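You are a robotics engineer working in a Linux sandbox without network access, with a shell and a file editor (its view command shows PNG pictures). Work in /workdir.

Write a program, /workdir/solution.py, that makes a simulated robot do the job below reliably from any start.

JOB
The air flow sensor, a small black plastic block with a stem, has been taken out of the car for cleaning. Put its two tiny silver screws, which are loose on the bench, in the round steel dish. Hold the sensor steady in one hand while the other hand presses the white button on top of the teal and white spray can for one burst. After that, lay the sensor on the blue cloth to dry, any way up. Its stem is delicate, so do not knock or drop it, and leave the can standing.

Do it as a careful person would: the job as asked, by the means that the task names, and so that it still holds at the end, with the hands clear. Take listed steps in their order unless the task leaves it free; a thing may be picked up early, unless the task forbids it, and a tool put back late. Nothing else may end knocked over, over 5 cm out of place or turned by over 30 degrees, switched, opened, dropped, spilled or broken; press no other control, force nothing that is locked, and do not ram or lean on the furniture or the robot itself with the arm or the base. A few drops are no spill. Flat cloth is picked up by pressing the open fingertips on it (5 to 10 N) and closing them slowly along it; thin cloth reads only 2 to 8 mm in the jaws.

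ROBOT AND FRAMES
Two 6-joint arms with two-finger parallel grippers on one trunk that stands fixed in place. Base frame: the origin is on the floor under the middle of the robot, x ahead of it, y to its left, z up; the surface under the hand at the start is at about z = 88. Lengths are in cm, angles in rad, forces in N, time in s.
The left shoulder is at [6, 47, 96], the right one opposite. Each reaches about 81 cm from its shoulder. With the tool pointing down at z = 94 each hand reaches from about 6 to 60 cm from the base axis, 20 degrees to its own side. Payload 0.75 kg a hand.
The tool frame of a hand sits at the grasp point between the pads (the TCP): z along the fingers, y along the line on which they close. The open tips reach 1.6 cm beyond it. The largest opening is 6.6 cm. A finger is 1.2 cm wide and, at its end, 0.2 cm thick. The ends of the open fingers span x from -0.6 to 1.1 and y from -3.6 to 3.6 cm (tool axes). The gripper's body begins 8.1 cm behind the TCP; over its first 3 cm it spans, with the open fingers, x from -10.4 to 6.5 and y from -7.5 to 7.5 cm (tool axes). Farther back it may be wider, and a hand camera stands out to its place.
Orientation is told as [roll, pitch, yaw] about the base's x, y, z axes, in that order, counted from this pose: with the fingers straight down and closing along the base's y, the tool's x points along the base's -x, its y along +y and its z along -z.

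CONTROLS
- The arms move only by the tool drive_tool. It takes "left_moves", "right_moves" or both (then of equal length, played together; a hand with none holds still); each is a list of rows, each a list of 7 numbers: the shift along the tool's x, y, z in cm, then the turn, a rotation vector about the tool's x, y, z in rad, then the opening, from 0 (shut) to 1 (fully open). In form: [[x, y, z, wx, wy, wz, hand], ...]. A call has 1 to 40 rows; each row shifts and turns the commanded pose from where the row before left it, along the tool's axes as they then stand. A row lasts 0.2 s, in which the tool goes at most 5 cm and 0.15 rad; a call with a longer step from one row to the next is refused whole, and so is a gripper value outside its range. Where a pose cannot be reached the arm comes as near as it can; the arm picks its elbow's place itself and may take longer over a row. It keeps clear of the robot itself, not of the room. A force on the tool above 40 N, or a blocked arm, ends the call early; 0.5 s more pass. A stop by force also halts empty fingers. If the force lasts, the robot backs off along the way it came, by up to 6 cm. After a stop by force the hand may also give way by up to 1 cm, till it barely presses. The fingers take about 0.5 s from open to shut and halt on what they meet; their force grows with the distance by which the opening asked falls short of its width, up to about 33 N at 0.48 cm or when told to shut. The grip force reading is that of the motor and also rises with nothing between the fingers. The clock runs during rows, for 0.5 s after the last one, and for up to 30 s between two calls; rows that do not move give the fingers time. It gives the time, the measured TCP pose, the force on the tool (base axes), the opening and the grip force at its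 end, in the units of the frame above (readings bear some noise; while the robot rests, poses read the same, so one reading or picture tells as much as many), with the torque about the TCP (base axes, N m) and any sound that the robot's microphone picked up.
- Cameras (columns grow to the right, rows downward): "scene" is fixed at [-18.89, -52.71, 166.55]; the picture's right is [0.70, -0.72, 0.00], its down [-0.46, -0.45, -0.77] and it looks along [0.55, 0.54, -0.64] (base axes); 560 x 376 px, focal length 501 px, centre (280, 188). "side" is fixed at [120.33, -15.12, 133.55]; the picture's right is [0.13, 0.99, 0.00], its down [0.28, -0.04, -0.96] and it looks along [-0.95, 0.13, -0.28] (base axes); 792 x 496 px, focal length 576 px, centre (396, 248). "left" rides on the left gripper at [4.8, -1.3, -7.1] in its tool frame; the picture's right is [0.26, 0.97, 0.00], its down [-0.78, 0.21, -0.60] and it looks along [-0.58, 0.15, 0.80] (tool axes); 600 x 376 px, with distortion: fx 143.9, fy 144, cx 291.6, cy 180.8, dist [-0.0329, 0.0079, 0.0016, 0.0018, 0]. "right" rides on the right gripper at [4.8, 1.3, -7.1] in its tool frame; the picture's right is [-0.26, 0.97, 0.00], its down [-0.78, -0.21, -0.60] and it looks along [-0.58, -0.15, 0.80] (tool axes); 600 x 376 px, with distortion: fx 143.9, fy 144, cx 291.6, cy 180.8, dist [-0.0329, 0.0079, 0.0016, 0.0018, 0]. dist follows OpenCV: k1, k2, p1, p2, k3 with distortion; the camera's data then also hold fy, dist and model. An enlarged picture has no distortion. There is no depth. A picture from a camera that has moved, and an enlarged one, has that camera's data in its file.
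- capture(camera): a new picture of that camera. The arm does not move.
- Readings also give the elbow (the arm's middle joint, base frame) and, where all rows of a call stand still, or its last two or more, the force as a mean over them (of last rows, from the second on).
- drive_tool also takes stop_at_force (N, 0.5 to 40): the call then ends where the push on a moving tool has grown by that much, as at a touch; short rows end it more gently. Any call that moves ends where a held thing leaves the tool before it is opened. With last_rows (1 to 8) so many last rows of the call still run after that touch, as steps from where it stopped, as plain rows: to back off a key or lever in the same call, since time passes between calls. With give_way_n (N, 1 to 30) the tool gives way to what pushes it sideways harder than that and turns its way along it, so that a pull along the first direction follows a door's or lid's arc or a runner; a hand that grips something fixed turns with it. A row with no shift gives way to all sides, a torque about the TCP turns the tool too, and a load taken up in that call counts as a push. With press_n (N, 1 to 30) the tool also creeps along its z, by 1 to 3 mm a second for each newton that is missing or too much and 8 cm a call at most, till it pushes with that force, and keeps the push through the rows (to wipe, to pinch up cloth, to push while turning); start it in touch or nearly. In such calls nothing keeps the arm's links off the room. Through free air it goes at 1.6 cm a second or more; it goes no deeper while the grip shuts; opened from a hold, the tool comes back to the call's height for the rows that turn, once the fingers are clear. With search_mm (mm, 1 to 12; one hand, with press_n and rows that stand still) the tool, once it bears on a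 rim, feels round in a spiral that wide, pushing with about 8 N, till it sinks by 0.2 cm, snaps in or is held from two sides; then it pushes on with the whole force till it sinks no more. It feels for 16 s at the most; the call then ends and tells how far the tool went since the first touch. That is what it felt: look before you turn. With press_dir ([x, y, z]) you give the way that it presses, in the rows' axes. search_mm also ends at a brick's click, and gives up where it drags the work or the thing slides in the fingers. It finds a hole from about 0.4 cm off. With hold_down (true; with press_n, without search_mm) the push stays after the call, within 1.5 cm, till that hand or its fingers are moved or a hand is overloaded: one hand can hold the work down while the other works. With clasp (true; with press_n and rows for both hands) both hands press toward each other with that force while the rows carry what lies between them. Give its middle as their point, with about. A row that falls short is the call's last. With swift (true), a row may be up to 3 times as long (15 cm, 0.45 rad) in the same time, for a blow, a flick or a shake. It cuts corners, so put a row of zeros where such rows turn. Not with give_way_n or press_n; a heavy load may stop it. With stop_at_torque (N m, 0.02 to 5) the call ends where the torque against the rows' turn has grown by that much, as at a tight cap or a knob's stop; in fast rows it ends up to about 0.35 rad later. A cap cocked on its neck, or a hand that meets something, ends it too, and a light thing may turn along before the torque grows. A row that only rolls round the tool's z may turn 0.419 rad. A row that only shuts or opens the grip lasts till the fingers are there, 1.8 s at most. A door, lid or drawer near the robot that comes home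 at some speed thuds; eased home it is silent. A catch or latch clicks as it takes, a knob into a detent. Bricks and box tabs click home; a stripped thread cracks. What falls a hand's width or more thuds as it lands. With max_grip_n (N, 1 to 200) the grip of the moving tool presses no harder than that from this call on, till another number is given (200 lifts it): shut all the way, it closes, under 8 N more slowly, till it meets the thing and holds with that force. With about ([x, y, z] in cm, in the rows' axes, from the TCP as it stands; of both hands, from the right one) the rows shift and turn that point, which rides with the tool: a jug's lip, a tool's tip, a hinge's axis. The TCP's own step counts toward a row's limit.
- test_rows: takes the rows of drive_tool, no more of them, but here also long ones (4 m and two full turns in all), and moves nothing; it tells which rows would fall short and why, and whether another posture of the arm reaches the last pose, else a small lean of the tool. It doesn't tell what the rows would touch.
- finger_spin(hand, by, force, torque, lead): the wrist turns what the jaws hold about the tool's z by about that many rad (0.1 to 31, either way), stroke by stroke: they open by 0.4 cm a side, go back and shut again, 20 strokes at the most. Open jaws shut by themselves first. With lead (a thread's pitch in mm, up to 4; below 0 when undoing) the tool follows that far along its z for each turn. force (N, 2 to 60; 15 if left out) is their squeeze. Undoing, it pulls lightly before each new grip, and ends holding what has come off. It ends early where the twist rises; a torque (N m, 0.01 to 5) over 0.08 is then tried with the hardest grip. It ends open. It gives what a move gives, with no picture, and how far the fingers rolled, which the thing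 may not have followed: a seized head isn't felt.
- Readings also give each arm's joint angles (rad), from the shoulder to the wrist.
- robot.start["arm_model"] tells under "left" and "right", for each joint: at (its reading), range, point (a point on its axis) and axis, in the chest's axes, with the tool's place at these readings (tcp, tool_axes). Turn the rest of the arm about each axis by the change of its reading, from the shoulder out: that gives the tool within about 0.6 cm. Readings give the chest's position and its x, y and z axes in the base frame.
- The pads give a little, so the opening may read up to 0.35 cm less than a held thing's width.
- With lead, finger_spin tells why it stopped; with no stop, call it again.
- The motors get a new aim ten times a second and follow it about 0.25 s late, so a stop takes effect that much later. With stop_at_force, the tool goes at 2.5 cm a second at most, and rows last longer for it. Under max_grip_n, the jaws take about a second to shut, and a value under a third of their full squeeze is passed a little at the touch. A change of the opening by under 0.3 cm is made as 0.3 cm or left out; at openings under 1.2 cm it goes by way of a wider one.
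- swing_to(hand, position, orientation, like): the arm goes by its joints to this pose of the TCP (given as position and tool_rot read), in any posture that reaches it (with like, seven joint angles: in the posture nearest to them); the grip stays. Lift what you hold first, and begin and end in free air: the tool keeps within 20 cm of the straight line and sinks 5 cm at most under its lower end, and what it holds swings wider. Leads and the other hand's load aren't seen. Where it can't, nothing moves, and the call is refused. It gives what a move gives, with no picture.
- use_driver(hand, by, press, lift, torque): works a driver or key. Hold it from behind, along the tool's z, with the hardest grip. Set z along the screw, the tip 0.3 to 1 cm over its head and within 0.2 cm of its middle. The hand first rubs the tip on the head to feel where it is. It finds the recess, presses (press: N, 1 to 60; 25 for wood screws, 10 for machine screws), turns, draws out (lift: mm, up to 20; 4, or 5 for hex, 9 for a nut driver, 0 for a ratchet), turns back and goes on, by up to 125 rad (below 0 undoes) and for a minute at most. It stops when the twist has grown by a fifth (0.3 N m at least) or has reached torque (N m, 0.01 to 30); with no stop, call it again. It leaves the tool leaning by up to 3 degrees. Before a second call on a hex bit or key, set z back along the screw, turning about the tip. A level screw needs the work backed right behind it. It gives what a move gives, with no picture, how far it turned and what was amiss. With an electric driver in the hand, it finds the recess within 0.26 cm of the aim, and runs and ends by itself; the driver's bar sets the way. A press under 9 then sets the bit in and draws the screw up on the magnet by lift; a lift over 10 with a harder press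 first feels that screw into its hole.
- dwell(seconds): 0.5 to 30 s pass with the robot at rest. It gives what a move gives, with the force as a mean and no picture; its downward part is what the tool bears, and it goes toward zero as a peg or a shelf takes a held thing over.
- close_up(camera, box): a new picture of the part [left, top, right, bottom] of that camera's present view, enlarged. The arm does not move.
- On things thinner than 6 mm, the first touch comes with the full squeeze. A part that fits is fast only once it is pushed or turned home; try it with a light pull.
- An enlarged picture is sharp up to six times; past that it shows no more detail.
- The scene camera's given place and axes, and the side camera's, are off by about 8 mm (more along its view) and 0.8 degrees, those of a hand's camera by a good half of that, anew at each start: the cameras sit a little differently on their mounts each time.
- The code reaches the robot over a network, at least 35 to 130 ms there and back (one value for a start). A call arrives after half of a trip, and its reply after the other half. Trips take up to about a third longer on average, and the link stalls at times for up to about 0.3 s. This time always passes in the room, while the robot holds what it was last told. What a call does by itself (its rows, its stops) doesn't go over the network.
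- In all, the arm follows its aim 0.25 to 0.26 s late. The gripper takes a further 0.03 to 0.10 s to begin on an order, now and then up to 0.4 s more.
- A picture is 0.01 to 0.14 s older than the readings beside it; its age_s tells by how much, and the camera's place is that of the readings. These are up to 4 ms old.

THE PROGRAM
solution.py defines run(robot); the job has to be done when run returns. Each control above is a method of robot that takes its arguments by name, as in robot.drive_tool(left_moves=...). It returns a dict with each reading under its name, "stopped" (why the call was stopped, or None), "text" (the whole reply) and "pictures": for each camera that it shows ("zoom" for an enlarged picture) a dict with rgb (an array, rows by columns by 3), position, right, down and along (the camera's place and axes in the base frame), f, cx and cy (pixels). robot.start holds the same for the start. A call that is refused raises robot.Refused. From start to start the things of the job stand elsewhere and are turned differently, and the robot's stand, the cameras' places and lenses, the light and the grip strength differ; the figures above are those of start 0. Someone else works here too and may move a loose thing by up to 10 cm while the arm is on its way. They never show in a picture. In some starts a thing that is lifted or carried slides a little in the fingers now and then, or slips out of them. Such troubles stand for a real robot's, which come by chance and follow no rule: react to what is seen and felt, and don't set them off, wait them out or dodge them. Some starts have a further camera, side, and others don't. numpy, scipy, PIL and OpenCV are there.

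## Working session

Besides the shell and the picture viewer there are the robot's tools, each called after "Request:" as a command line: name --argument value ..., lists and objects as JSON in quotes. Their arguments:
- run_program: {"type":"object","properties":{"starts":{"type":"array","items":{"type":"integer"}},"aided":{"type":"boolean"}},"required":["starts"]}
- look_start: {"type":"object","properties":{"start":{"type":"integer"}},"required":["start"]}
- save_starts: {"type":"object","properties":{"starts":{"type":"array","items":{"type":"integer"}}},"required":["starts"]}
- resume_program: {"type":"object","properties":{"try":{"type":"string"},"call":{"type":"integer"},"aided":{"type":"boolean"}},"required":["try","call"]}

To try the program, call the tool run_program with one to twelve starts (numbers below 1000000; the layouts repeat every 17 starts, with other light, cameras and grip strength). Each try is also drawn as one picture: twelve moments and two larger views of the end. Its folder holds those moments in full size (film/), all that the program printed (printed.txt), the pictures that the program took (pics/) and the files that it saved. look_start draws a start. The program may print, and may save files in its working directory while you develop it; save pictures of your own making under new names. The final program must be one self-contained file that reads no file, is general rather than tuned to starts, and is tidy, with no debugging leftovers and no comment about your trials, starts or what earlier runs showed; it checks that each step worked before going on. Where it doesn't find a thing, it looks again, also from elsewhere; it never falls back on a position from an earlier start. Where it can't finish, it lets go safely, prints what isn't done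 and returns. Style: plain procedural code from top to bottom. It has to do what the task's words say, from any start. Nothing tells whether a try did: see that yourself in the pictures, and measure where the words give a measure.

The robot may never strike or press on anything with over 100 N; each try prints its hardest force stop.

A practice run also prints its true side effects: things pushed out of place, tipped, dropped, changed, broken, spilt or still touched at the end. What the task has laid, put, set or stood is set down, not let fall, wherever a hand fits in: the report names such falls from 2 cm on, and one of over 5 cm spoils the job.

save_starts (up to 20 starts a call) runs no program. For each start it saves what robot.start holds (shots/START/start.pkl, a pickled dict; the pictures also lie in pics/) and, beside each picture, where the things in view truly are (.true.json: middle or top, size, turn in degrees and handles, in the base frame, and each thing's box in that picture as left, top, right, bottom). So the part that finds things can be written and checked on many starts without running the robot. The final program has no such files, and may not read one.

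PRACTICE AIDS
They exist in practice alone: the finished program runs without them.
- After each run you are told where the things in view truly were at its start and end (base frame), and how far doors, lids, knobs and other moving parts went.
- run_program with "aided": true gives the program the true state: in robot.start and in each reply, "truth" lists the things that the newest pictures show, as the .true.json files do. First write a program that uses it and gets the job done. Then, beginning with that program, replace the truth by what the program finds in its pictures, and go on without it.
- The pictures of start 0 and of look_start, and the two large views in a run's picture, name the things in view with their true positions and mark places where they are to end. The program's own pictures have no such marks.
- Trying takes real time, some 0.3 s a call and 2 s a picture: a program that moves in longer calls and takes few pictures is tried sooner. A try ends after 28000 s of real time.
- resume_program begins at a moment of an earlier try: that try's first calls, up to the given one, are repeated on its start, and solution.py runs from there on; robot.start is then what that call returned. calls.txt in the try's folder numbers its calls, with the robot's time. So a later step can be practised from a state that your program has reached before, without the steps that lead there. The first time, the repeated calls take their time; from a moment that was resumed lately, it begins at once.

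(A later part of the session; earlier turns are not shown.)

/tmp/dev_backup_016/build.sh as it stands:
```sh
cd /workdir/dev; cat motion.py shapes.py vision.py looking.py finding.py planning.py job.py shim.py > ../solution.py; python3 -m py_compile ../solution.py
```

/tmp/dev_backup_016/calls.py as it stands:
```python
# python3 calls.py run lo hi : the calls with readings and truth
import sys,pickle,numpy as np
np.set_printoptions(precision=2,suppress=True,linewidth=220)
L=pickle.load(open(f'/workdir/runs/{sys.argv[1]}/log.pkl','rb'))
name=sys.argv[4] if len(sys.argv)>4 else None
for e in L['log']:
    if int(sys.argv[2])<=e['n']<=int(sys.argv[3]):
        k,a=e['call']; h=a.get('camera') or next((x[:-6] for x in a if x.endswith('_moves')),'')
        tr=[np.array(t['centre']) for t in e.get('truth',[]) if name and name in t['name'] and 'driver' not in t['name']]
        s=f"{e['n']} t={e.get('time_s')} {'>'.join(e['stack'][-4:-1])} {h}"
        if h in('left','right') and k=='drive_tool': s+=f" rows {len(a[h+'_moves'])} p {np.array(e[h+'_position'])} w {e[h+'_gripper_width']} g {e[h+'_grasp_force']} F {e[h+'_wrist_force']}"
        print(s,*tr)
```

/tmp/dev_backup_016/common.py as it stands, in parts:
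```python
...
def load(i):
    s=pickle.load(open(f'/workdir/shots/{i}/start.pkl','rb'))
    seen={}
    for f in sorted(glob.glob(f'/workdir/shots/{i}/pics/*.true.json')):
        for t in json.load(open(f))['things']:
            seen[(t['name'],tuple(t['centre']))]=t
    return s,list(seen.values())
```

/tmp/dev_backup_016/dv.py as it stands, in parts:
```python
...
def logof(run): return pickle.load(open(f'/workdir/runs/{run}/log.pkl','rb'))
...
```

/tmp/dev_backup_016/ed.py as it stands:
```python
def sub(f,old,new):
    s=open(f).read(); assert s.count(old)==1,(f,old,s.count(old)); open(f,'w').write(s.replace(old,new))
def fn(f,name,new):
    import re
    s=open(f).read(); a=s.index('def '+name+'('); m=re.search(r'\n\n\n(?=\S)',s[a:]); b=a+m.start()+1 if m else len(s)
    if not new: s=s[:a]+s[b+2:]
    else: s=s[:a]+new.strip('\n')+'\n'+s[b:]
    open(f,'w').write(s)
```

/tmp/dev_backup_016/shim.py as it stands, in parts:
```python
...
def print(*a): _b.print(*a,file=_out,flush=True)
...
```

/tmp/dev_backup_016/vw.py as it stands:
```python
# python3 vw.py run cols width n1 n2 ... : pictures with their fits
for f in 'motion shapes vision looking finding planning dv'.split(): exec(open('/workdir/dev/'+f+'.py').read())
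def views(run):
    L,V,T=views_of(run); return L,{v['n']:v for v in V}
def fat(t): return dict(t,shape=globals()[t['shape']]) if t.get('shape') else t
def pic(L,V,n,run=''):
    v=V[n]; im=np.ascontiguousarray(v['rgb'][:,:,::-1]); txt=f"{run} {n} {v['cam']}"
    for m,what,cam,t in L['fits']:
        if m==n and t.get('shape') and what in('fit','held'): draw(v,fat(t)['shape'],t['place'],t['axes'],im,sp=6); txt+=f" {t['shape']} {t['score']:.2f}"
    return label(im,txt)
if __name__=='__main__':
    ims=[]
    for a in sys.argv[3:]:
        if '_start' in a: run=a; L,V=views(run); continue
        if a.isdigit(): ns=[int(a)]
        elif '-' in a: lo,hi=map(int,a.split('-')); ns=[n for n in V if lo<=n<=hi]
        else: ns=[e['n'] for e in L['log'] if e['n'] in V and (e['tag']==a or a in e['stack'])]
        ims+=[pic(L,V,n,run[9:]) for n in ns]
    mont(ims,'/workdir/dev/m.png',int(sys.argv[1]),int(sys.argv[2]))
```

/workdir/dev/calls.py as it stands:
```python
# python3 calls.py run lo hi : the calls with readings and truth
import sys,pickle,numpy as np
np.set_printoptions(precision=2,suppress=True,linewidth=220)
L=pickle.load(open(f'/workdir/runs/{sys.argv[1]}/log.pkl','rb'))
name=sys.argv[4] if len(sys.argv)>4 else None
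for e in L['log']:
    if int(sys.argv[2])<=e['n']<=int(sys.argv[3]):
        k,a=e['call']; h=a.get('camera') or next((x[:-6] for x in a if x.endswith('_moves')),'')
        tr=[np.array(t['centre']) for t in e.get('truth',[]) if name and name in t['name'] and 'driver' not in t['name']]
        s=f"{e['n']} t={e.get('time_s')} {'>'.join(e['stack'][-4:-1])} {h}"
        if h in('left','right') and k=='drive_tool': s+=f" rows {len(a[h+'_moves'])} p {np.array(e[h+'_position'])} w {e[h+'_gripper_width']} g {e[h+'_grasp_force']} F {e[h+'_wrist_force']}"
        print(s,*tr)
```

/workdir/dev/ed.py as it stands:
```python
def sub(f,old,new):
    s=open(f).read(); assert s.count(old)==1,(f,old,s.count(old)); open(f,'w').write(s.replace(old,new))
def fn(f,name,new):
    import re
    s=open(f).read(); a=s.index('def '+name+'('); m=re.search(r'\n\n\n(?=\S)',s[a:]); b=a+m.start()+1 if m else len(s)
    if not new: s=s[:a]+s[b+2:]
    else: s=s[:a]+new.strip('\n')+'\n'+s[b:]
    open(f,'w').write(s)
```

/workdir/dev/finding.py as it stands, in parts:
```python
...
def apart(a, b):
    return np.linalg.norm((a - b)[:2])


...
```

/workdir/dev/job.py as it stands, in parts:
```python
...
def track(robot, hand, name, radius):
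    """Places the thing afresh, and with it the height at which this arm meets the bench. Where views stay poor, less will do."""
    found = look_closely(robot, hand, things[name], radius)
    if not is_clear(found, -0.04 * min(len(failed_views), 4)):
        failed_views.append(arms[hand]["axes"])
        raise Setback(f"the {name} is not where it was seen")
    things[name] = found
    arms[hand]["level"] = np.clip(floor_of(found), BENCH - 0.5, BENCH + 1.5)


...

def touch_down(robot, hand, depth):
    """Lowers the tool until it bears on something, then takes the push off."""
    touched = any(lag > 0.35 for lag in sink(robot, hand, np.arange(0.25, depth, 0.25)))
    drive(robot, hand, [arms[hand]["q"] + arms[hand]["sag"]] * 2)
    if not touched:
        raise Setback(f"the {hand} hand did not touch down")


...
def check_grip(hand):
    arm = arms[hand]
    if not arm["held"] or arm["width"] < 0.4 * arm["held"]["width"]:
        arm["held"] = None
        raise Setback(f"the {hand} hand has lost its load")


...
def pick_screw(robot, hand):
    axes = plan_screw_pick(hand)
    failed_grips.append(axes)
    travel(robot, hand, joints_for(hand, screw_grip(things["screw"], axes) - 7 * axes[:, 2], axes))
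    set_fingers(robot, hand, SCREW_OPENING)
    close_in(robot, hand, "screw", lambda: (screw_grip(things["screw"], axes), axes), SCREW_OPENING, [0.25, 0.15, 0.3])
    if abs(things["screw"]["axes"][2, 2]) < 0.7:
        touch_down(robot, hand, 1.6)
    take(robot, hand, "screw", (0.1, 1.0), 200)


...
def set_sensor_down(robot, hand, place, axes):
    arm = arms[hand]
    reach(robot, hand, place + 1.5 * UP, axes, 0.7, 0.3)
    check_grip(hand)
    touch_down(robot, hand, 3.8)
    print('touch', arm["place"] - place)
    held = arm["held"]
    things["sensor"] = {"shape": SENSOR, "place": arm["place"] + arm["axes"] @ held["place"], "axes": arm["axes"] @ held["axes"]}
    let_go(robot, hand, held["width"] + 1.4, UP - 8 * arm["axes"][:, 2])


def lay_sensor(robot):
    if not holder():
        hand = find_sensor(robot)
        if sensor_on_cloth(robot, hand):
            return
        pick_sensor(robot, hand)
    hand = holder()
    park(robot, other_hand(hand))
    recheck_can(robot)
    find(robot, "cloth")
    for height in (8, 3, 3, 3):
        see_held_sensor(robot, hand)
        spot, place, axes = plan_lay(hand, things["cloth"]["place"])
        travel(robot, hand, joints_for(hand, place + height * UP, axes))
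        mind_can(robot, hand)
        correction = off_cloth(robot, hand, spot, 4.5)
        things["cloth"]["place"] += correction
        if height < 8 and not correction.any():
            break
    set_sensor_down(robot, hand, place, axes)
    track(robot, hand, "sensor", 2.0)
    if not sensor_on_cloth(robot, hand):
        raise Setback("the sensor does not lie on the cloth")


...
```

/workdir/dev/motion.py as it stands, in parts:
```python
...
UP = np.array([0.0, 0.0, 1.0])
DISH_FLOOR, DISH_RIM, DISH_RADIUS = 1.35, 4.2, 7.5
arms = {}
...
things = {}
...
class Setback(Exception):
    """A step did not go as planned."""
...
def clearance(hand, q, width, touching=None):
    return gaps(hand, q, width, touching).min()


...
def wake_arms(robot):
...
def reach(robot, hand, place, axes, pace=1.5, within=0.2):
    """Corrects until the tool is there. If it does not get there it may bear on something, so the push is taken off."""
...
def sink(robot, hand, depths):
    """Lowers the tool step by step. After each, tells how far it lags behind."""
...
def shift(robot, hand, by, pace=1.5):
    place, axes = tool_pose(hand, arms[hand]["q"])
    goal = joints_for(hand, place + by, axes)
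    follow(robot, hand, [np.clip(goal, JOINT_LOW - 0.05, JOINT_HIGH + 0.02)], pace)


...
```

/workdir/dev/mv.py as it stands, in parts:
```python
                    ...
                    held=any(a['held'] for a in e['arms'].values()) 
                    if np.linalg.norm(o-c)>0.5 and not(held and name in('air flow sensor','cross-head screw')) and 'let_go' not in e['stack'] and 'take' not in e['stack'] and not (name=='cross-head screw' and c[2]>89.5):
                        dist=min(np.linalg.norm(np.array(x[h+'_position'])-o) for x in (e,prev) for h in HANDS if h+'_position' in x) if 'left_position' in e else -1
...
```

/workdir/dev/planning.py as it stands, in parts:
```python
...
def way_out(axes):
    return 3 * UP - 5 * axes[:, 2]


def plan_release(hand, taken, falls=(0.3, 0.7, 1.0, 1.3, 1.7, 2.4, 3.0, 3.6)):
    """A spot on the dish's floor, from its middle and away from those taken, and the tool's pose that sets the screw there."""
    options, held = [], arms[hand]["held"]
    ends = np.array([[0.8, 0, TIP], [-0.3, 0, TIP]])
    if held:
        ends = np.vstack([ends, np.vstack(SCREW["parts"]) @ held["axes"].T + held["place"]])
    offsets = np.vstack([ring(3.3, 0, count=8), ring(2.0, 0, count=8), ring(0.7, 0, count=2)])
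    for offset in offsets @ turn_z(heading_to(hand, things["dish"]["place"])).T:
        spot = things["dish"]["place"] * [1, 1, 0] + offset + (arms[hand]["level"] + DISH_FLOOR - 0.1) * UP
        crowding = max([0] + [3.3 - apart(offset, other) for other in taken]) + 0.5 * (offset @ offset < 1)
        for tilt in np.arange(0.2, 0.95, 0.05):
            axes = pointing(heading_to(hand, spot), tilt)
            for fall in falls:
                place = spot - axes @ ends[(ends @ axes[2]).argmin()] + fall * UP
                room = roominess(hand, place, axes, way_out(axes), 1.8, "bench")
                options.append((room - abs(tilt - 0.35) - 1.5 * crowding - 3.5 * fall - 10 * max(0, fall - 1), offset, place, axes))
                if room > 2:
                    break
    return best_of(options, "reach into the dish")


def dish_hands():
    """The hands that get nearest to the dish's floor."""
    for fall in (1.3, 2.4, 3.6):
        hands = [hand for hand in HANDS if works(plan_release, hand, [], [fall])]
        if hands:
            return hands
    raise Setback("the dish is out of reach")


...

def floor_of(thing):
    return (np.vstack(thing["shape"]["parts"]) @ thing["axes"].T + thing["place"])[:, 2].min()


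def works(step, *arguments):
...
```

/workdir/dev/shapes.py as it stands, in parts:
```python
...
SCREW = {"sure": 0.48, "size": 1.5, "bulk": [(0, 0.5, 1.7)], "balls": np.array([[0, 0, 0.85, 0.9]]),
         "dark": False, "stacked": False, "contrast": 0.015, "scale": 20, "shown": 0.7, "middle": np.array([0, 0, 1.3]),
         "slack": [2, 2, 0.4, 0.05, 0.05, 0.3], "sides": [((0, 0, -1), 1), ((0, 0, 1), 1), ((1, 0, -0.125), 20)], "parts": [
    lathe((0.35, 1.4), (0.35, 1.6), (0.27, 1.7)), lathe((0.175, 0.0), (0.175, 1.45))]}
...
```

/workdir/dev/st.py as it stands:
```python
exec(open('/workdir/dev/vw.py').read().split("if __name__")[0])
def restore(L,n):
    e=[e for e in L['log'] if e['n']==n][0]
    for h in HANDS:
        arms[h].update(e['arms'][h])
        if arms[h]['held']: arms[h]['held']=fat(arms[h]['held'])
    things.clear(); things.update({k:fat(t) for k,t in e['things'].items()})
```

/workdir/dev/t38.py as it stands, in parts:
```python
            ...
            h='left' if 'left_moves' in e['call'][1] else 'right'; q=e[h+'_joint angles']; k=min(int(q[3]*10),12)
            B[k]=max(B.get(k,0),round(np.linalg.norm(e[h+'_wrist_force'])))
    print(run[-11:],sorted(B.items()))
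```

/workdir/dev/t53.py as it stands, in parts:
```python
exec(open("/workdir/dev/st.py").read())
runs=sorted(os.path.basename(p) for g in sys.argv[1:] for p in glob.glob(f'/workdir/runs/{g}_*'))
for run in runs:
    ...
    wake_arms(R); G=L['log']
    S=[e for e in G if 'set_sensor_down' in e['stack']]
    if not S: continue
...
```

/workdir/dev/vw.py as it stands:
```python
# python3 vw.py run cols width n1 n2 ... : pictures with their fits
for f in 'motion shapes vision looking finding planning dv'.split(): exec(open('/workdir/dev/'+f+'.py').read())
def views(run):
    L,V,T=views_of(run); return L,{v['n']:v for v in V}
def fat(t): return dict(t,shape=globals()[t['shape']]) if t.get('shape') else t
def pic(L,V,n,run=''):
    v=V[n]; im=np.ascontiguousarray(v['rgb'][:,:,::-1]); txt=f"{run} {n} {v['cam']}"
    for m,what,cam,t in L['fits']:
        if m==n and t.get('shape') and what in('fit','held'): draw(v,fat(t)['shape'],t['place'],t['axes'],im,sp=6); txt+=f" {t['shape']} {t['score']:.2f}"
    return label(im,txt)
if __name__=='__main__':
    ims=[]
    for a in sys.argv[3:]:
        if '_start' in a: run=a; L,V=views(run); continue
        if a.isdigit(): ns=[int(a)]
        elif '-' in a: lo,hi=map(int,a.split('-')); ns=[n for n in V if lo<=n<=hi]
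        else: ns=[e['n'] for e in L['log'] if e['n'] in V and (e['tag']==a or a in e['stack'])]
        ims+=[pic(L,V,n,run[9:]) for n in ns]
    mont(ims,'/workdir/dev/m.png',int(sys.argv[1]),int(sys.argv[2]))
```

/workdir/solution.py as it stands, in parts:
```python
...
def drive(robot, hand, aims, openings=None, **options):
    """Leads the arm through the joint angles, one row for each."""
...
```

```bash
cd /workdir/dev; cat > t54.py <<'E'
exec(open("/workdir/dev/st.py").read())
runs=sorted(os.path.basename(p) for g in sys.argv[1:] for p in glob.glob(f'/workdir/runs/{g}_*'))
for run in runs:
    L=logof(run); G=L['log']
    S=[e for e in G if 'set_sensor_down' in e['stack']]
    if not S: continue
    K=[e for e in S if 'sink' in e['stack']]; h=list(K[0]['call'][1])[0][:-6]
    C=lambda e:np.array([t['centre'] for t in e['truth'] if t['name']=='air flow sensor'][0])
    i=S.index(K[0])
    print(run,'z',np.array([C(e)[2]-88 for e in S[i-1:-1]]).round(1),'Fz',np.array([e[h+'_wrist_force'][2] for e in S[i:-3]]).round().astype(int), 'slide',round(apart(C(K[-1]),C(S[-1])),1))
E
python3 t54.py 018 022 | cut -c1-170
```

```text
018_start10 z [5.1 4.7 4.6 4.3 4.2 4.  3.7 3.4 3.3 3.3 3.3 3.1 3.1] Fz [ 6  3  4  5  5  6  4  7  6 -2] slide 0.4
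018_start13 z [3.2 3.  2.7 2.5 2.3 1.9 1.8 1.7 1.7 1.7 1.6 1.6] Fz [ 5  6  7  6  6  6  8  7 -2] slide 0.4
018_start14 z [2.8 2.5 2.3 2.  1.7 1.7 1.6 1.7 1.7 1.6 1.6] Fz [ 6  5  6  6  6  8 10 -1] slide 0.2
018_start15 z [1.9 1.6 1.6 1.6 1.6 1.6 1.6] Fz [6 9 9 0] slide 0.1
018_start16 z [4.3 3.9 3.5 3.3 3.  2.8 2.6 2.3 2.  1.9 1.8 1.8 1.9 1.6 1.6] Fz [5 4 6 6 5 6 4 5 7 6 8 0] slide 0.2
018_start22 z [3.4 3.1 2.7 2.6 2.4 2.1 1.8 1.7 1.7 1.8 1.6 1.6] Fz [ 6  5  6  6  6  7  8  9 -2] slide 0.4
022_start39 z [3.3 3.  2.9 2.6 2.2 2.  1.8 1.7 1.7 1.7 1.6 1.6] Fz [ 5  6  5  5  6  6  6  8 -3] slide 0.1
022_start46 z [3.1 2.8 2.5 2.3 2.1 1.9 1.7 1.7 1.9 1.5 1.5] Fz [5 6 6 6 6 6 8 1] slide 0.2
022_start47 z [3.3 2.8 2.6 2.3 2.1 1.8 1.7 1.7 1.7 1.7 1.7 1.6 1.6] Fz [ 5  6  7  7  6  8  9 10 12  2] slide 0.1
022_start48 z [2.8 2.5 2.2 2.  1.7 1.6 1.6 1.6 1.7 1.6 1.6] Fz [ 6  6  6  6  7  8 10  1] slide 0.0
022_start49 z [1.9 1.7 1.6 1.6 1.6 1.6 1.6 1.6] Fz [ 6  6  8  9 -1] slide 0.1
022_start50 z [4.2 3.9 3.6 3.4 3.1 2.9 2.7 2.3 2.2 1.8 1.8 1.8 1.9 1.6 1.6] Fz [ 6  5  6  5  6  5  6  5  6  7  8 -3] slide 0.2
022_start51 z [3.2 2.9 2.7 2.4 2.1 2.  1.8 1.7 1.7 1.8 1.6 1.6] Fz [ 6  7  5  5  5  7  7  9 -3] slide 0.1
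022_start52 z [3.2 2.9 2.6 2.4 2.1 1.9 1.7 1.7 1.6 1.6 1.6 1.6] Fz [ 4  6  6  5  6  6  6 13 -3] slide 0.1
022_start53 z [3.2 2.8 2.5 2.3 2.1 1.9 1.7 1.6 1.6 1.6 1.6 1.6] Fz [ 7  7  7  6  7  6  8  9 -2] slide 0.3
022_start54 z [3.1 2.9 2.7 2.4 2.2 1.9 1.7 1.6 1.6 1.7 1.4 1.4] Fz [ 6  5  6  6  6  6  7  8 -2] slide 0.1
```

```bash
cd /workdir/dev; cat > t55.py <<'E'
exec(open("/workdir/dev/st.py").read())
runs=sorted(os.path.basename(p) for g in sys.argv[1:] for p in glob.glob(f'/workdir/runs/{g}_*'))
for run in runs:
    L=logof(run); G=L['log']; o=[]
    class R: start=L['start']
    wake_arms(R)
    for i,e in enumerate(G):
        if e['stack'][-4:]==['release_screw','let_go','set_fingers','drive'] and 'reach' in G[i-1]['stack']:
            restore(L,e['n']); h=list(e['call'][1])[0][:-6]; a=arms[h]; held=a['held']; p=G[i-1]
            low=((np.vstack(SCREW['parts'])@held['axes'].T+held['place'])@a['axes'][2]).min()+a['place'][2]
            d=[np.array(t['centre']) for t in p['truth'] if t['name']=='steel parts dish']
            zs=[t['centre'][2] for t in p['truth'] if t['name']=='cross-head screw' and d and apart(np.array(t['centre']),d[0])<7]
            o.append(f"{h[0]} planned {low-a['level']-DISH_FLOOR:.1f} lvl {a['level']:.1f}/{things['dish']['place'][2]:.1f} true {max(zs+[0])-0.85-89.35:.1f} el {a['q'][2]:.2f} tilt {np.arccos(-a['axes'][2,2]):.2f} gap {clearance(h,a['q'],1.8,'bench'):.1f}")
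    print(run[2:],' | '.join(o))
E
python3 t55.py 020 021 022 | cut -c1-170; python3 - <<'E'
import pickle
L=pickle.load(open('/workdir/runs/022_start53/log.pkl','rb'))
print([(e['n'],[t['centre'] for t in e.get('truth',[]) if t['name']=='cross-head screw']) for e in L['log'] if 'screws_in_dish' in e['stack']][-1])
E
```

```text
0_start35 l planned 0.3 lvl 88.6/88.0 true 1.0 el 1.17 tilt 0.45 gap 2.9 | l planned 0.1 lvl 88.5/87.9 true 0.8 el 1.31 tilt 0.60 gap 2.1
0_start36 l planned 0.2 lvl 89.2/88.6 true 1.0 el 0.73 tilt 0.65 gap 1.5 | l planned 0.1 lvl 89.3/88.6 true 1.0 el 0.83 tilt 0.75 gap 1.0
0_start37 l planned 0.3 lvl 89.0/88.4 true 1.0 el 1.35 tilt 0.50 gap 3.0 | l planned 0.2 lvl 88.6/88.1 true 0.5 el 1.20 tilt 0.25 gap 1.7
0_start38 l planned 0.4 lvl 88.2/87.5 true 1.1 el 0.77 tilt 0.61 gap 2.4 | l planned 0.1 lvl 88.2/87.6 true 0.8 el 0.82 tilt 0.70 gap 1.6
0_start39 l planned 0.7 lvl 89.3/88.6 true 1.5 el 0.76 tilt 0.90 gap 1.0 | l planned 0.9 lvl 89.3/88.7 true 1.8 el 0.75 tilt 0.90 gap 0.7
0_start45 l planned 0.2 lvl 88.5/88.0 true 0.9 el 0.92 tilt 0.70 gap 1.4 | l planned 0.1 lvl 88.4/87.9 true 0.6 el 0.75 tilt 0.70 gap 1.1
1_start36 l planned 0.3 lvl 89.3/88.6 true 1.1 el 0.85 tilt 0.70 gap 1.5 | l planned 0.3 lvl 89.2/88.6 true 1.1 el 0.80 tilt 0.75 gap 1.0
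1_start39 l planned 0.4 lvl 89.3/88.7 true 1.2 el 0.77 tilt 0.90 gap 0.6 | l planned 1.0 lvl 89.3/88.7 true 1.9 el 0.78 tilt 0.80 gap 0.9
2_start39 l planned 1.1 lvl 89.3/88.7 true 1.8 el 0.74 tilt 0.91 gap 1.2 | l planned 0.8 lvl 89.3/88.7 true 2.0 el 0.78 tilt 0.80 gap 0.7
2_start46 l planned 0.1 lvl 89.3/88.4 true 1.1 el 1.31 tilt 0.50 gap 2.8 | l planned 0.2 lvl 89.2/88.3 true 1.3 el 1.24 tilt 0.26 gap 1.7
2_start47 l planned 0.1 lvl 88.8/88.2 true 0.8 el 0.81 tilt 0.75 gap 1.2 | l planned -0.1 lvl 88.8/88.2 true 0.6 el 0.73 tilt 0.75 gap 0.7
2_start48 l planned 0.4 lvl 89.0/88.2 true 1.4 el 0.79 tilt 0.65 gap 2.3 | l planned 0.4 lvl 89.1/88.2 true 1.4 el 0.87 tilt 0.55 gap 1.1
2_start49 l planned 0.3 lvl 89.2/88.3 true 1.4 el 1.17 tilt 0.35 gap 3.0 | l planned 0.1 lvl 89.2/88.3 true 1.2 el 1.19 tilt 0.35 gap 2.1
2_start50 l planned 0.2 lvl 89.2/88.4 true 1.3 el 1.32 tilt 0.45 gap 3.0 | l planned 0.4 lvl 89.1/88.3 true 1.3 el 1.20 tilt 0.21 gap 2.4
2_start51 l planned 0.3 lvl 88.8/88.0 true 1.2 el 1.23 tilt 0.45 gap 3.1 | l planned 0.2 lvl 88.8/87.9 true 1.1 el 1.37 tilt 0.60 gap 2.2
2_start52 l planned 0.5 lvl 88.5/87.9 true 1.1 el 1.24 tilt 0.50 gap 3.0 | l planned 0.1 lvl 88.6/88.1 true 0.9 el 1.13 tilt 0.40 gap 2.4
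2_start53 l planned -0.0 lvl 89.3/88.6 true 0.8 el 0.81 tilt 0.70 gap 1.3 | l planned 0.3 lvl 89.3/88.6 true 1.2 el 0.75 tilt 0.70 gap 1.4
2_start54 l planned 0.1 lvl 88.9/88.4 true 0.5 el 1.36 tilt 0.50 gap 2.6 | l planned 0.2 lvl 88.7/88.4 true 0.6 el 1.24 tilt 0.25 gap 2.1
(129, [[64.3, 10.1, 89.7], [65.6, 11.4, 89.7]])
```

```bash
cd /workdir/dev; python3 - <<'E'
from ed import *
fn('planning.py','floor_of','''
def floor_of(thing):
    return thing["place"][2] + (np.vstack(thing["shape"]["parts"]) @ thing["axes"][2]).min(initial=0)
''')
sub('planning.py','falls=(0.3, 0.7, 1.0, 1.3, 1.7, 2.4, 3.0, 3.6)','falls=(0.5, 0.8, 1.1, 1.4, 1.8, 2.4, 3.0, 3.6)')
sub('planning.py','(arms[hand]["level"] + DISH_FLOOR - 0.1) * UP','(arms[hand]["level"] + DISH_FLOOR) * UP')
sub('planning.py','way_out(axes), 1.8, "bench")','way_out(axes), 1.8, "bench", 0.85)')
sub('planning.py','10 * max(0, fall - 1),','10 * max(0, fall - 1.2),')
sub('planning.py','for fall in (1.3, 2.4, 3.6):','for fall in (1.4, 2.4, 3.6):')
fn('job.py','touch_down','''
def touch_down(robot, hand, depth, rise):
    """Lowers the tool until it bears on something, then takes the push off and rises a little."""
    touched = any(lag > 0.35 for lag in sink(robot, hand, np.arange(0.25, depth, 0.25)))
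    shift(robot, hand, rise * UP)
    if not touched:
        raise Setback(f"the {hand} hand did not touch down")
''')
sub('job.py','touch_down(robot, hand, 1.6)','touch_down(robot, hand, 1.6, 0)')
sub('job.py','''    reach(robot, hand, place + 1.5 * UP, axes, 0.7, 0.3)
    check_grip(hand)
    touch_down(robot, hand, 3.8)''','''    reach(robot, hand, place + 2.2 * UP, axes, 0.7, 0.3)
    check_grip(hand)
    touch_down(robot, hand, 4.8, 0.12)''')
sub('job.py','for height in (8, 3, 3, 3):','for height in (8, 3.5, 3.5, 3.5):')
E
sh build.sh; (python3 t17.py 0 > o0.txt &  python3 t17.py 1 > o1.txt; wait); grep -ho "== [0-9]*\|rel [^|]*" o0.txt o1.txt | paste - - | tr '\n' ';'; grep -h '!!' o0.txt o1.txt; sed -n '/^def follow/,/^def reach/p' motion.py | head -16
```

```text
== 0	rel 1 4.0 z 91.6 91.6 ;== 2	rel 1 2.7 z 91.6 91.9 ;== 4	rel 1 2.7 z 91.6 91.6 ;== 6	rel 1 4.0 z 91.6 91.6 ;== 8	rel 1 2.7 z 91.6 91.9 ;== 10	rel 1 4.0 z 91.6 91.6 ;== 12	rel 1 4.0 z 91.6 91.6 ;== 14	rel 1 2.7 z 91.6 91.6 ;== 16	rel 1 4.0 z 91.6 91.6 ;== 1	rel 1 4.0 z 91.6 91.6 ;== 3	rel 1 4.0 z 91.6 91.6 ;== 5	rel 1 1.4 z 92.1 92.1 ;== 7	rel 1 4.0 z 91.6 91.6 ;== 9	rel 1 4.0 z 91.6 91.6 ;== 11	rel 1 2.7 z 91.6 91.6 ;== 13	rel 1 2.7 z 91.6 92.2 ;== 15	rel 1 4.0 z 91.6 91.6 ;def follow(robot, hand, path, pace=3.0):
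    """Aims ahead of the path by the joints' sag and friction. The lead for friction ends with the move, or the arm creeps on."""
    arm = arms[hand]
    aims, q = [arm["aim"]], arm["q"]
    for goal in path:
        way = np.sign(goal - q) * (np.abs(goal - q) > 0.002)
        lead = arm["sag"] + way * JOINT_FRICTION
        aims += steps_between(hand, aims[-1], q + lead, 3.0)
        aims += steps_between(hand, aims[-1], goal + lead, pace)
        q = goal
    drive(robot, hand, aims[1:] + [aims[-1], q + arm["sag"]])
    arm["sag"] = arm["sag"] + q - arm["q"]


def reach(robot, hand, place, axes, pace=1.5, within=0.2):
```

```bash
cd /workdir/dev; python3 - <<'E'
from ed import *
sub('job.py','touch_down(robot, hand, 4.8, 0.12)','touch_down(robot, hand, 4.8, 0.15)')
E
cat build.sh; cat > inject.py <<'E'

_take=take; _cnt=[0]
def take(robot, hand, name, widths, force):
    _take(robot, hand, name, widths, force)
    if name=='screw':
        _cnt[0]+=1
        if _cnt[0] in (1,3):
            print('INJECT drop'); a=arms[hand]
            drive(robot,hand,[a['aim']]*6,[0.3,0.3,0.3,0,0,0])
            raise Setback('injected loss')
E
sh build.sh; python3 - <<'E'
s=open('/workdir/solution.py').read()
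open('/workdir/solution.py','w').write(s+open('/workdir/dev/inject.py').read())
E
```

```text
cd /workdir/dev; cat motion.py shapes.py vision.py looking.py finding.py planning.py job.py shim.py > ../solution.py; python3 -m py_compile ../solution.py
```

Request:
run_program --starts '[55,57,58,60]' --aided true

```text
start 55: the program ran to its end; ended at 567 s after 299 calls; force stops 0; side effects: none; picture: runs/023_start55/film.png
truly, at the start (base frame, cm): steel parts dish middle [61.3, 8.8, 90.1], turned -174.0 degrees; cross-head screw middle [35.9, 16.5, 88.9], turned -22.0 degrees; air flow sensor middle [31.5, -27.5, 91.0], turned 21.0 degrees; spray button middle [37.0, -13.0, 107.3], slid to -0.0 (shut 0.0, open 0.3); shop cloth middle [53.0, -16.0, 88.1], its own corners [[42.1, -7.2, 88.1], [44.3, -26.9, 88.1], [64.0, -24.9, 88.3], [61.9, -5.0, 88.1]], 100% lying open; sensor cleaner can middle [37.0, -13.0, 97.1], turned -90.0 degrees; cross-head screwdriver middle [54.2, -59.8, 89.3], turned -82.0 degrees; data key middle [58.1, 30.0, 90.7], slid to -0.0 (shut 0.0, open 0.2); read key middle [61.1, 31.7, 90.7], slid to -0.0 (shut 0.0, open 0.2); erase key middle [61.1, 28.3, 90.7], slid to -0.0 (shut 0.0, open 0.2); torch middle [62.0, -61.0, 90.2], turned -78.0 degrees; fault code reader middle [62.3, 30.0, 89.1], turned -90.0 degrees
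truly, at the end (base frame, cm): cross-head screw middle [60.1, 8.5, 89.7], turned -133.0 degrees; steel parts dish middle [61.3, 8.8, 90.1], turned -174.0 degrees; cross-head screw middle [63.4, 8.3, 89.7], turned -123.0 degrees; air flow sensor middle [53.7, -15.9, 89.6], turned -164.0 degrees; spray button middle [37.0, -13.0, 107.3], slid to -0.0 (shut 0.0, open 0.3); shop cloth middle [53.0, -16.0, 88.1], its own corners [[42.1, -7.2, 88.1], [44.3, -26.9, 88.1], [64.0, -24.8, 88.3], [61.9, -5.0, 88.1]], 100% lying open; sensor cleaner can middle [37.0, -13.0, 97.1], turned -90.0 degrees; cross-head screwdriver middle [54.2, -59.8, 89.3], turned -82.0 degrees; data key middle [58.1, 30.0, 90.7], slid to -0.0 (shut 0.0, open 0.2); read key middle [61.1, 31.7, 90.7], slid to -0.0 (shut 0.0, open 0.2); torch middle [62.0, -61.0, 90.2], turned -78.0 degrees; erase key middle [61.1, 28.3, 90.7], slid to -0.0 (shut 0.0, open 0.2)
truly, parts that move: spray button slides from 0 (shut) to 3 (open) mm: -0 at the start, -0 to 2.3 on the way, -0 at the end; data key slides from 0 (shut) to 2 (open) mm: -0 at the start, -0 to -0 on the way, -0 at the end; read key slides from 0 (shut) to 2 (open) mm: -0 at the start, -0 to -0 on the way, -0 at the end; erase key slides from 0 (shut) to 2 (open) mm: -0 at the start, -0 to -0 on the way, -0 at the end

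start 57: the program ran to its end; ended at 491 s after 304 calls; force stops 0; side effects: none; picture: runs/023_start57/film.png
truly, at the start (base frame, cm): cross-head screw middle [35.5, -8.3, 88.9], turned 55.0 degrees; steel parts dish middle [54.5, 8.7, 90.1], turned 164.0 degrees; cross-head screw middle [32.1, 0.7, 88.9], turned -151.0 degrees; air flow sensor middle [46.9, -37.8, 91.0], turned -35.0 degrees; spray button middle [42.0, -13.0, 107.3], slid to -0.0 (shut 0.0, open 0.3); shop cloth middle [58.0, -16.0, 88.1], its own corners [[47.1, -7.2, 88.1], [49.3, -26.9, 88.1], [69.0, -24.9, 88.3], [66.9, -5.0, 88.1]], 100% lying open; cross-head screwdriver middle [53.1, -56.8, 89.3], turned -82.0 degrees; sensor cleaner can middle [42.0, -13.0, 97.1], turned -90.0 degrees; torch middle [60.9, -58.0, 90.2], turned -78.0 degrees; data key middle [63.1, 30.0, 90.7], slid to -0.0 (shut 0.0, open 0.2)
truly, at the end (base frame, cm): cross-head screw middle [56.9, 7.7, 89.7], turned 56.0 degrees; steel parts dish middle [54.5, 8.7, 90.1], turned 165.0 degrees; cross-head screw middle [55.0, 9.5, 89.7], turned -116.0 degrees; air flow sensor middle [57.3, -17.5, 91.1], turned 19.0 degrees; spray button middle [42.0, -13.0, 107.3], slid to -0.0 (shut 0.0, open 0.3); shop cloth middle [58.0, -16.0, 88.1], its own corners [[47.1, -7.2, 88.1], [49.3, -26.9, 88.1], [69.0, -24.8, 88.3], [66.9, -5.0, 88.1]], 100% lying open; cross-head screwdriver middle [53.1, -56.8, 89.3], turned -82.0 degrees; sensor cleaner can middle [42.0, -13.0, 97.1], turned -90.0 degrees; torch middle [60.9, -58.0, 90.2], turned -78.0 degrees
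truly, parts that move: spray button slides from 0 (shut) to 3 (open) mm: -0 at the start, -0 to 2 on the way, -0 at the end; data key slides from 0 (shut) to 2 (open) mm: -0 at the start, -0 to -0 on the way, -0 at the end; erase key slides from 0 (shut) to 2 (open) mm: -0 at the start, -0 to -0 on the way, -0 at the end; read key slides from 0 (shut) to 2 (open) mm: -0 at the start, -0 to -0 on the way, -0 at the end

start 58: the program ran to its end; ended at 783 s after 374 calls; force stops 0; side effects: sensor screw was dropped, not set down; cross-head screw was let fall 8 cm into its place; picture: runs/023_start58/film.png
truly, at the start (base frame, cm): cross-head screw middle [34.8, -3.0, 88.9], turned 84.0 degrees; steel parts dish middle [51.7, 7.8, 90.1], turned -120.0 degrees; cross-head screw middle [29.7, 0.5, 88.9], turned 131.0 degrees; air flow sensor middle [33.9, -37.9, 91.0], turned 50.0 degrees; spray button middle [37.0, -13.0, 107.3], slid to -0.0 (shut 0.0, open 0.3); shop cloth middle [53.0, -16.0, 88.1], its own corners [[42.1, -7.2, 88.1], [44.3, -26.9, 88.1], [64.0, -24.9, 88.3], [61.9, -5.0, 88.1]], 100% lying open; cross-head screwdriver middle [43.3, -56.8, 89.3], turned -82.0 degrees; torch middle [51.1, -58.0, 90.2], turned -78.0 degrees; sensor cleaner can middle [37.0, -13.0, 97.1], turned -90.0 degrees; data key middle [58.1, 30.0, 90.7], slid to -0.0 (shut 0.0, open 0.2); read key middle [61.1, 31.7, 90.7], slid to -0.0 (shut 0.0, open 0.2); pliers middle [62.9, -50.0, 88.8], turned 80.0 degrees; erase key middle [61.1, 28.3, 90.7], slid to -0.0 (shut 0.0, open 0.2); fault code reader middle [62.3, 30.0, 89.1], turned -90.0 degrees
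truly, at the end (base frame, cm): cross-head screw middle [54.6, 6.4, 89.7], turned 79.0 degrees; steel parts dish middle [51.7, 7.8, 90.1], turned -120.0 degrees; cross-head screw middle [22.4, -0.7, 88.2], turned 119.0 degrees; air flow sensor middle [33.9, -37.9, 91.0], turned 50.0 degrees; spray button middle [37.0, -13.0, 107.3], slid to -0.0 (shut 0.0, open 0.3); shop cloth middle [53.0, -16.0, 88.1], its own corners [[42.1, -7.2, 88.1], [44.3, -26.9, 88.1], [64.0, -24.9, 88.3], [61.9, -5.0, 88.1]], 100% lying open; cross-head screwdriver middle [43.3, -56.8, 89.3], turned -82.0 degrees; torch middle [51.1, -58.0, 90.2], turned -78.0 degrees; sensor cleaner can middle [37.0, -13.0, 97.1], turned -90.0 degrees; data key middle [58.1, 30.0, 90.7], slid to -0.0 (shut 0.0, open 0.2); pliers middle [62.9, -50.0, 88.8], turned 80.0 degrees; read key middle [61.1, 31.7, 90.7], slid to -0.0 (shut 0.0, open 0.2); erase key middle [61.1, 28.3, 90.7], slid to -0.0 (shut 0.0, open 0.2)
truly, parts that move: spray button slides from 0 (shut) to 3 (open) mm: -0 at the start, -0 to -0 on the way, -0 at the end; data key slides from 0 (shut) to 2 (open) mm: -0 at the start, -0 to -0 on the way, -0 at the end; read key slides from 0 (shut) to 2 (open) mm: -0 at the start, -0 to -0 on the way, -0 at the end; erase key slides from 0 (shut) to 2 (open) mm: -0 at the start, -0 to -0 on the way, -0 at the end

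start 60: the program ran to its end; ended at 499 s after 283 calls; force stops 0; side effects: none; picture: runs/023_start60/film.png
truly, at the start (base frame, cm): cross-head screw middle [33.1, -1.1, 88.9], turned 6.0 degrees; steel parts dish middle [53.4, 4.7, 90.1], turned 171.0 degrees; cross-head screw middle [37.4, -8.0, 88.9], turned -96.0 degrees; air flow sensor middle [39.9, -45.2, 91.0], turned 134.0 degrees; spray button middle [37.0, -18.0, 107.3], slid to -0.0 (shut 0.0, open 0.3); shop cloth middle [53.0, -21.0, 88.1], its own corners [[42.1, -12.2, 88.1], [44.3, -31.9, 88.1], [64.0, -29.9, 88.3], [61.9, -10.0, 88.1]], 100% lying open; sensor cleaner can middle [37.0, -18.0, 97.1], turned -90.0 degrees; cross-head screwdriver middle [50.5, -61.8, 89.3], turned -82.0 degrees; torch middle [58.3, -63.0, 90.2], turned -78.0 degrees; data key middle [58.1, 25.0, 90.7], slid to -0.0 (shut 0.0, open 0.2); read key middle [61.1, 26.7, 90.7], slid to -0.0 (shut 0.0, open 0.2)
truly, at the end (base frame, cm): cross-head screw middle [51.6, 5.4, 89.7], turned -125.0 degrees; steel parts dish middle [53.4, 4.7, 90.1], turned 171.0 degrees; cross-head screw middle [53.5, 3.8, 89.7], turned -95.0 degrees; air flow sensor middle [52.2, -20.7, 89.6], turned -166.0 degrees; spray button middle [37.0, -18.0, 107.3], slid to -0.0 (shut 0.0, open 0.3); shop cloth middle [53.0, -21.0, 88.1], its own corners [[42.1, -12.1, 88.1], [44.2, -31.9, 88.1], [64.0, -29.9, 88.3], [61.9, -10.0, 88.1]], 100% lying open; sensor cleaner can middle [37.0, -18.0, 97.1], turned -90.0 degrees; cross-head screwdriver middle [50.5, -61.8, 89.3], turned -82.0 degrees; torch middle [58.3, -63.0, 90.2], turned -78.0 degrees; data key middle [58.1, 25.0, 90.7], slid to -0.0 (shut 0.0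, open 0.2)
truly, parts that move: spray button slides from 0 (shut) to 3 (open) mm: -0 at the start, -0 to 2 on the way, -0 at the end; data key slides from 0 (shut) to 2 (open) mm: -0 at the start, -0 to -0 on the way, -0 at the end; read key slides from 0 (shut) to 2 (open) mm: -0 at the start, -0 to -0 on the way, -0 at the end; erase key slides from 0 (shut) to 2 (open) mm: -0 at the start, -0 to -0 on the way, -0 at the end
```

```bash
cd /workdir/dev; python3 rep.py 023 | cut -c1-330; grep "SCREW" ../runs/023_start58/dbg.txt | awk '{gsub(/[\[\]]/,"",$1); if ($1>105 && $1<260) print}' | cut -c1-120 | head -70
```

```text
023_start55 m0.77 | m0.82 | g37 | INJECT drop |   [56] t=111.5 ['heard: thud'] None persist>stow_screws>pick_screw>take>drive | 
   !!56 injected loss. | g70 | in dish 1 | g110 | INJECT drop | 
   !!124 injected loss. | g142 | 
   !!157 the fingers did not get the screw. | g175 | in dish 2 | nozzle [-1.  0.  0.] | CLICK[264] | off [-11.1  -1.2   2.1] | b60/1.00 | b52/1.00 | touch [ 0.15  0.08 -0.03] | b52/1.00 | The job is done. | END calls 299 time 566.5 cpu 218 | press [ 0.07 -0.2  -1.12] 5.88 True
023_start57 m0.75 | m0.79 | g33 | INJECT drop |   [54] t=78.0 ['heard: thud'] None persist>stow_screws>pick_screw>take>drive | 
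   !!54 injected loss. | g74 | in dish 1 | g126 | INJECT drop |   [153] t=231.5 ['heard: thud'] None persist>stow_screws>pick_screw>take>drive | 
   !!153 injected loss. | g173 | in dish 2 | 
   !!218 the sensor is not where it was seen. | nozzle [-1.   -0.06  0.  ] | CLICK[265] | off [-13.6  -0.9   0.2] | b60/1.00 | b43/1.00 | touch [-0.12 -0.11 -0.46] | b51/1.00 | The job is done. | END calls 304 time 490.7 cpu 138 | press [ 0.04 -0.18 -1.14] 1.86 True
023_start58 m0.76 | m0.81 | g39 | g44 | INJECT drop |   [60] t=91.9 ['heard: thud'] None persist>stow_screws>pick_screw>take>drive | 
   !!60 injected loss. | g81 | g84 | in dish 1 | g146 | g150 | INJECT drop | 
   !!165 injected loss. | g193 | g198 | g206 | g206 | g206 | g213 | g218 | g231 | g238 | g251 | g256 | g259 | g263 | g263 | g265 | 
   !!269 no screw was found. | g287 | g290 | g297 | g300 | g300 | g304 | g335 | g339 | g343 | g343 | g343 | g347 | g350 | g354 | g358 | g360 | g363 | g367 | 
   !!367 no screw was found. | 
   !!370 only 1 of the screws could be found and taken. | Not done: putting the screws in the dish, spraying the sensor, laying the sensor on the cloth. | END calls 374 time 782.7 cpu 436 | 
023_start60 m0.76 | m0.82 | g33 | INJECT drop |   [53] t=78.2 ['heard: thud'] None persist>stow_screws>pick_screw>take>drive | 
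   !!53 injected loss. | g71 | in dish 1 | g117 | INJECT drop |   [138] t=223.2 ['heard: thud'] None persist>stow_screws>pick_screw>take>drive | 
   !!138 injected loss. | g163 | in dish 2 | nozzle [-1.   -0.01  0.  ] | CLICK[247] | off [-13.8  -0.5   2.5] | b60/1.00 | b51/1.00 | touch [ 0.06 -0.13  0.04] | b48/1.00 | The job is done. | END calls 283 time 499.3 cpu 167 | press [ 0.14  0.1  -1.24] 5.76 True
109 fit left SCREW 1.01 at [34.86 -2.98 88.27] up [0.05 0.04 1. ] err [ 0.02 -0.02]
114 fit left SCREW 0.99 at [34.8 -2.99 88.27] up [0.04 0.05 1. ] err [-0.04 -0.03]
129 fit left SCREW 0.77 at [54.09 6.59 89.73] up [-0.99 0. 0.13] err [ 0.27 -0.12]
130 fit left SCREW 0.31 at [60.58 12.46 89.9 ] up [-0.99 -0. 0.12] err [5.38 6.64]
131 fit left SCREW 0.75 at [54.07 6.59 89.72] up [-0.99 0. 0.13] err [ 0.26 -0.13]
146 guess SCREW 0.69 at [ 24.81 -15.24 88. ] up [ 0. -0. 1.] err [ 0.31 -15.04]
150 fit left SCREW 0.25 at [ 21.97 -35.27 88.16] up [-0.99 -0. 0.12] err [ -2.8 -34.27]
150 guess SCREW 0.69 at [25.07 3.85 88. ] up [ 0. -0. 1.] err [0.57 4.05]
153 fit left SCREW 0.87 at [23.24 -0.71 88.21] up [-0.99 0. 0.13] err [-0.45 -0.28]
154 fit left SCREW 0.53 at [19.24 0.8 88.19] up [-0.99 -0. 0.12] err [-5.23 1.85]
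157 fit left SCREW 0.82 at [23.84 -0.55 88.26] up [-0.99 -0. 0.13] err [ 0.14 -0.08]
159 fit left SCREW 0.51 at [23.85 -0.42 88.22] up [-0.99 0. 0.13] err [0.14 0.09]
165 fit left SCREW 0.57 at [23.67 -0.41 88.33] up [-0.99 -0. 0.14] err [-0.03 0.07]
193 guess SCREW 0.69 at [ 24.81 -15.24 88. ] up [ 0. -0. 1.] err [ 2.41 -14.54]
197 fit left SCREW -0.10 at [ 23.74 -17.24 88.18] up [-0.99 -0. 0.12] err [ 1.3 -15.7]
198 fit left SCREW 0.54 at [ 20.32 -13. 89.68] up [-0.01 0. -1. ] err [ -2.08 -12.3 ]
198 guess SCREW 0.69 at [25.07 3.84 88. ] up [ 0. -0. 1.] err [2.67 4.54]
201 fit left SCREW 0.55 at [19.35 1.69 89.7 ] up [-0.02 -0. -1. ] err [-3.03 2.39]
202 fit left SCREW 0.60 at [21.06 -0.92 88.15] up [-0.99 0. 0.13] err [-0.55 0.07]
203 fit left SCREW -0.18 at [24.59 2.5 88.18] up [-0.99 0. 0.12] err [1.78 3.94]
206 guess SCREW 0.68 at [ 28.3 -53.05 88.15] up [-0.99 0. 0.12] err [ 6.7 -52.09]
206 guess SCREW 0.67 at [ 39.82 -54.44 88.15] up [-0.99 0. 0.12] err [ 17.42 -52.89]
206 guess SCREW 0.66 at [19.49 -3.09 88.18] up [-0.99 0. 0.12] err [-2.22 -1.9 ]
209 fit left SCREW 0.39 at [21.82 -1.68 88.18] up [-0.99 0. 0.13] err [ 0.2 -0.66]
213 guess SCREW 0.67 at [47.67 2.33 88.15] up [-0.99 0. 0.12] err [-6.68 -4.87]
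218 guess SCREW 0.62 at [ 74.26 -17.17 88.17] up [-0.99 -0. 0.12] err [ 19.66 -22.73]
221 fit left SCREW 0.49 at [ 76.37 -13.94 88.17] up [-0.99 0. 0.13] err [ 21.8 -19.5]
231 guess SCREW 0.74 at [56.46 41.92 88.16] up [-0.99 0. 0.12] err [ 2.11 34.71]
238 guess SCREW 0.70 at [ 70.66 -34.62 88.18] up [-0.99 -0. 0.12] err [ 16.32 -41.83]
251 guess SCREW 0.59 at [20.98 -0.04 88.17] up [-0.99 -0. 0.12] err [-0.63 0.97]
255 fit left SCREW 0.56 at [21.39 -1.55 88.18] up [-0.99 0. 0.13] err [-0.23 -0.54]
256 fit left SCREW 0.38 at [20.37 -2.45 88.15] up [-0.99 0. 0.13] err [-1.93 -0.91]
256 guess SCREW 0.59 at [ 35.37 -16.48 88.17] up [-0.99 -0. 0.12] err [ 13.26 -16.57]
259 guess SCREW 0.58 at [60.08 -0.38 88.19] up [-0.99 0. 0.12] err [ 4.79 -7.27]
```

```bash
cd /workdir/dev; python3 vw.py 4 330 023_start58 152 153 159 200 202 208 209 255; grep -n "Setback\|^\[1[5-6][0-9]\]" ../runs/023_start55/dbg.txt | cut -c1-130 | head -12; python3 calls.py 023_start55 146 160 "cross-head screw" | cut -c1-210
```

```text
31:Setback: injected loss.
53:Setback: injected loss.
60:[151] fit left SCREW 0.59 at [30.31  4.16 88.03] up [-0.99 -0.    0.13] err [0.77 1.11]
61:[157] fit left SCREW 0.62 at [30.44  3.91 88.05] up [-0.99  0.    0.14] err [0.87 0.9 ]
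62:Setback: the fingers did not get the screw.
63:[166] fit scene CAN 0.70 at [ 36.24 -14.04  87.67] up [-0.01 -0.01  1.  ] err [-0.76 -1.04]
64:[168] fit side CAN 0.69 at [ 34.53 -13.22  88.58] up [-0.03  0.    1.  ] err [-2.47 -0.22]
146 t=None confirm_screw>look_closely>look left [63.4  8.3 89.7]
147 t=299.4 pick_screw>travel>follow left rows 10 p [21.62  6.06 96.74] w 6.6 g 0.2 F [0.2, -0.8, -0.8] [63.4  8.3 89.7]
148 t=300.8 stow_screws>pick_screw>set_fingers left rows 3 p [21.58  6.05 96.74] w 2.99 g 0.1 F [-0.2, -0.9, -1.9] [63.4  8.3 89.7]
149 t=None track>look_closely>look left [28.9  2.5 88.3] [63.4  8.3 89.7]
150 t=303.9 close_in>reach>follow left rows 10 p [28.07  4.16 93.02] w 2.99 g 0.1 F [0.2, -0.3, -0.4] [28.9  2.5 88.3] [63.4  8.3 89.7]
151 t=None track>look_closely>look left [28.9  2.5 88.3] [63.4  8.3 89.7]
152 t=306.8 close_in>reach>follow left rows 9 p [29.15  3.1  89.95] w 2.99 g 0.1 F [1.6, -3.1, 1.6] [28.9  2.5 88.3] [63.4  8.3 89.7]
153 t=308.1 close_in>reach>follow left rows 4 p [29.13  3.08 89.93] w 2.99 g 0.0 F [1.4, -5.2, 4.5] [28.9  2.5 88.3] [63.4  8.3 89.7]
154 t=309.5 close_in>reach>follow left rows 4 p [29.15  3.11 89.93] w 2.96 g 0.0 F [-1.2, 6.2, 2.1] [28.9  2.5 88.3] [63.4  8.3 89.7]
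155 t=310.9 close_in>reach>follow left rows 4 p [29.14  3.11 89.92] w 2.96 g 0.1 F [-2.2, -2.1, 8.1] [28.9  2.5 88.3] [63.4  8.3 89.7]
156 t=311.8 pick_screw>close_in>reach left rows 2 p [29.16  3.06 89.93] w 2.99 g 0.1 F [4.7, -12.5, 1.3] [28.9  2.5 88.3] [63.4  8.3 89.7]
157 t=None track>look_closely>look left [28.9  2.5 88.3] [63.4  8.3 89.7]
158 t=313.3 touch_down><genexpr>>sink left rows 2 p [29.16  3.03 89.95] w 3.04 g 1.3 F [-0.3, -5.4, 12.8] [28.9  2.5 88.3] [63.4  8.3 89.7]
159 t=314.2 touch_down><genexpr>>sink left rows 2 p [29.16  3.02 89.96] w 3.04 g 1.3 F [-2.3, -1.4, 15.1] [28.9  2.5 88.3] [63.4  8.3 89.7]
160 t=315.6 touch_down>shift>follow left rows 4 p [29.18  3.   89.97] w 2.99 g 0.0 F [2.0, -6.7, -0.2] [28.9  2.5 88.3] [63.4  8.3 89.7]
```

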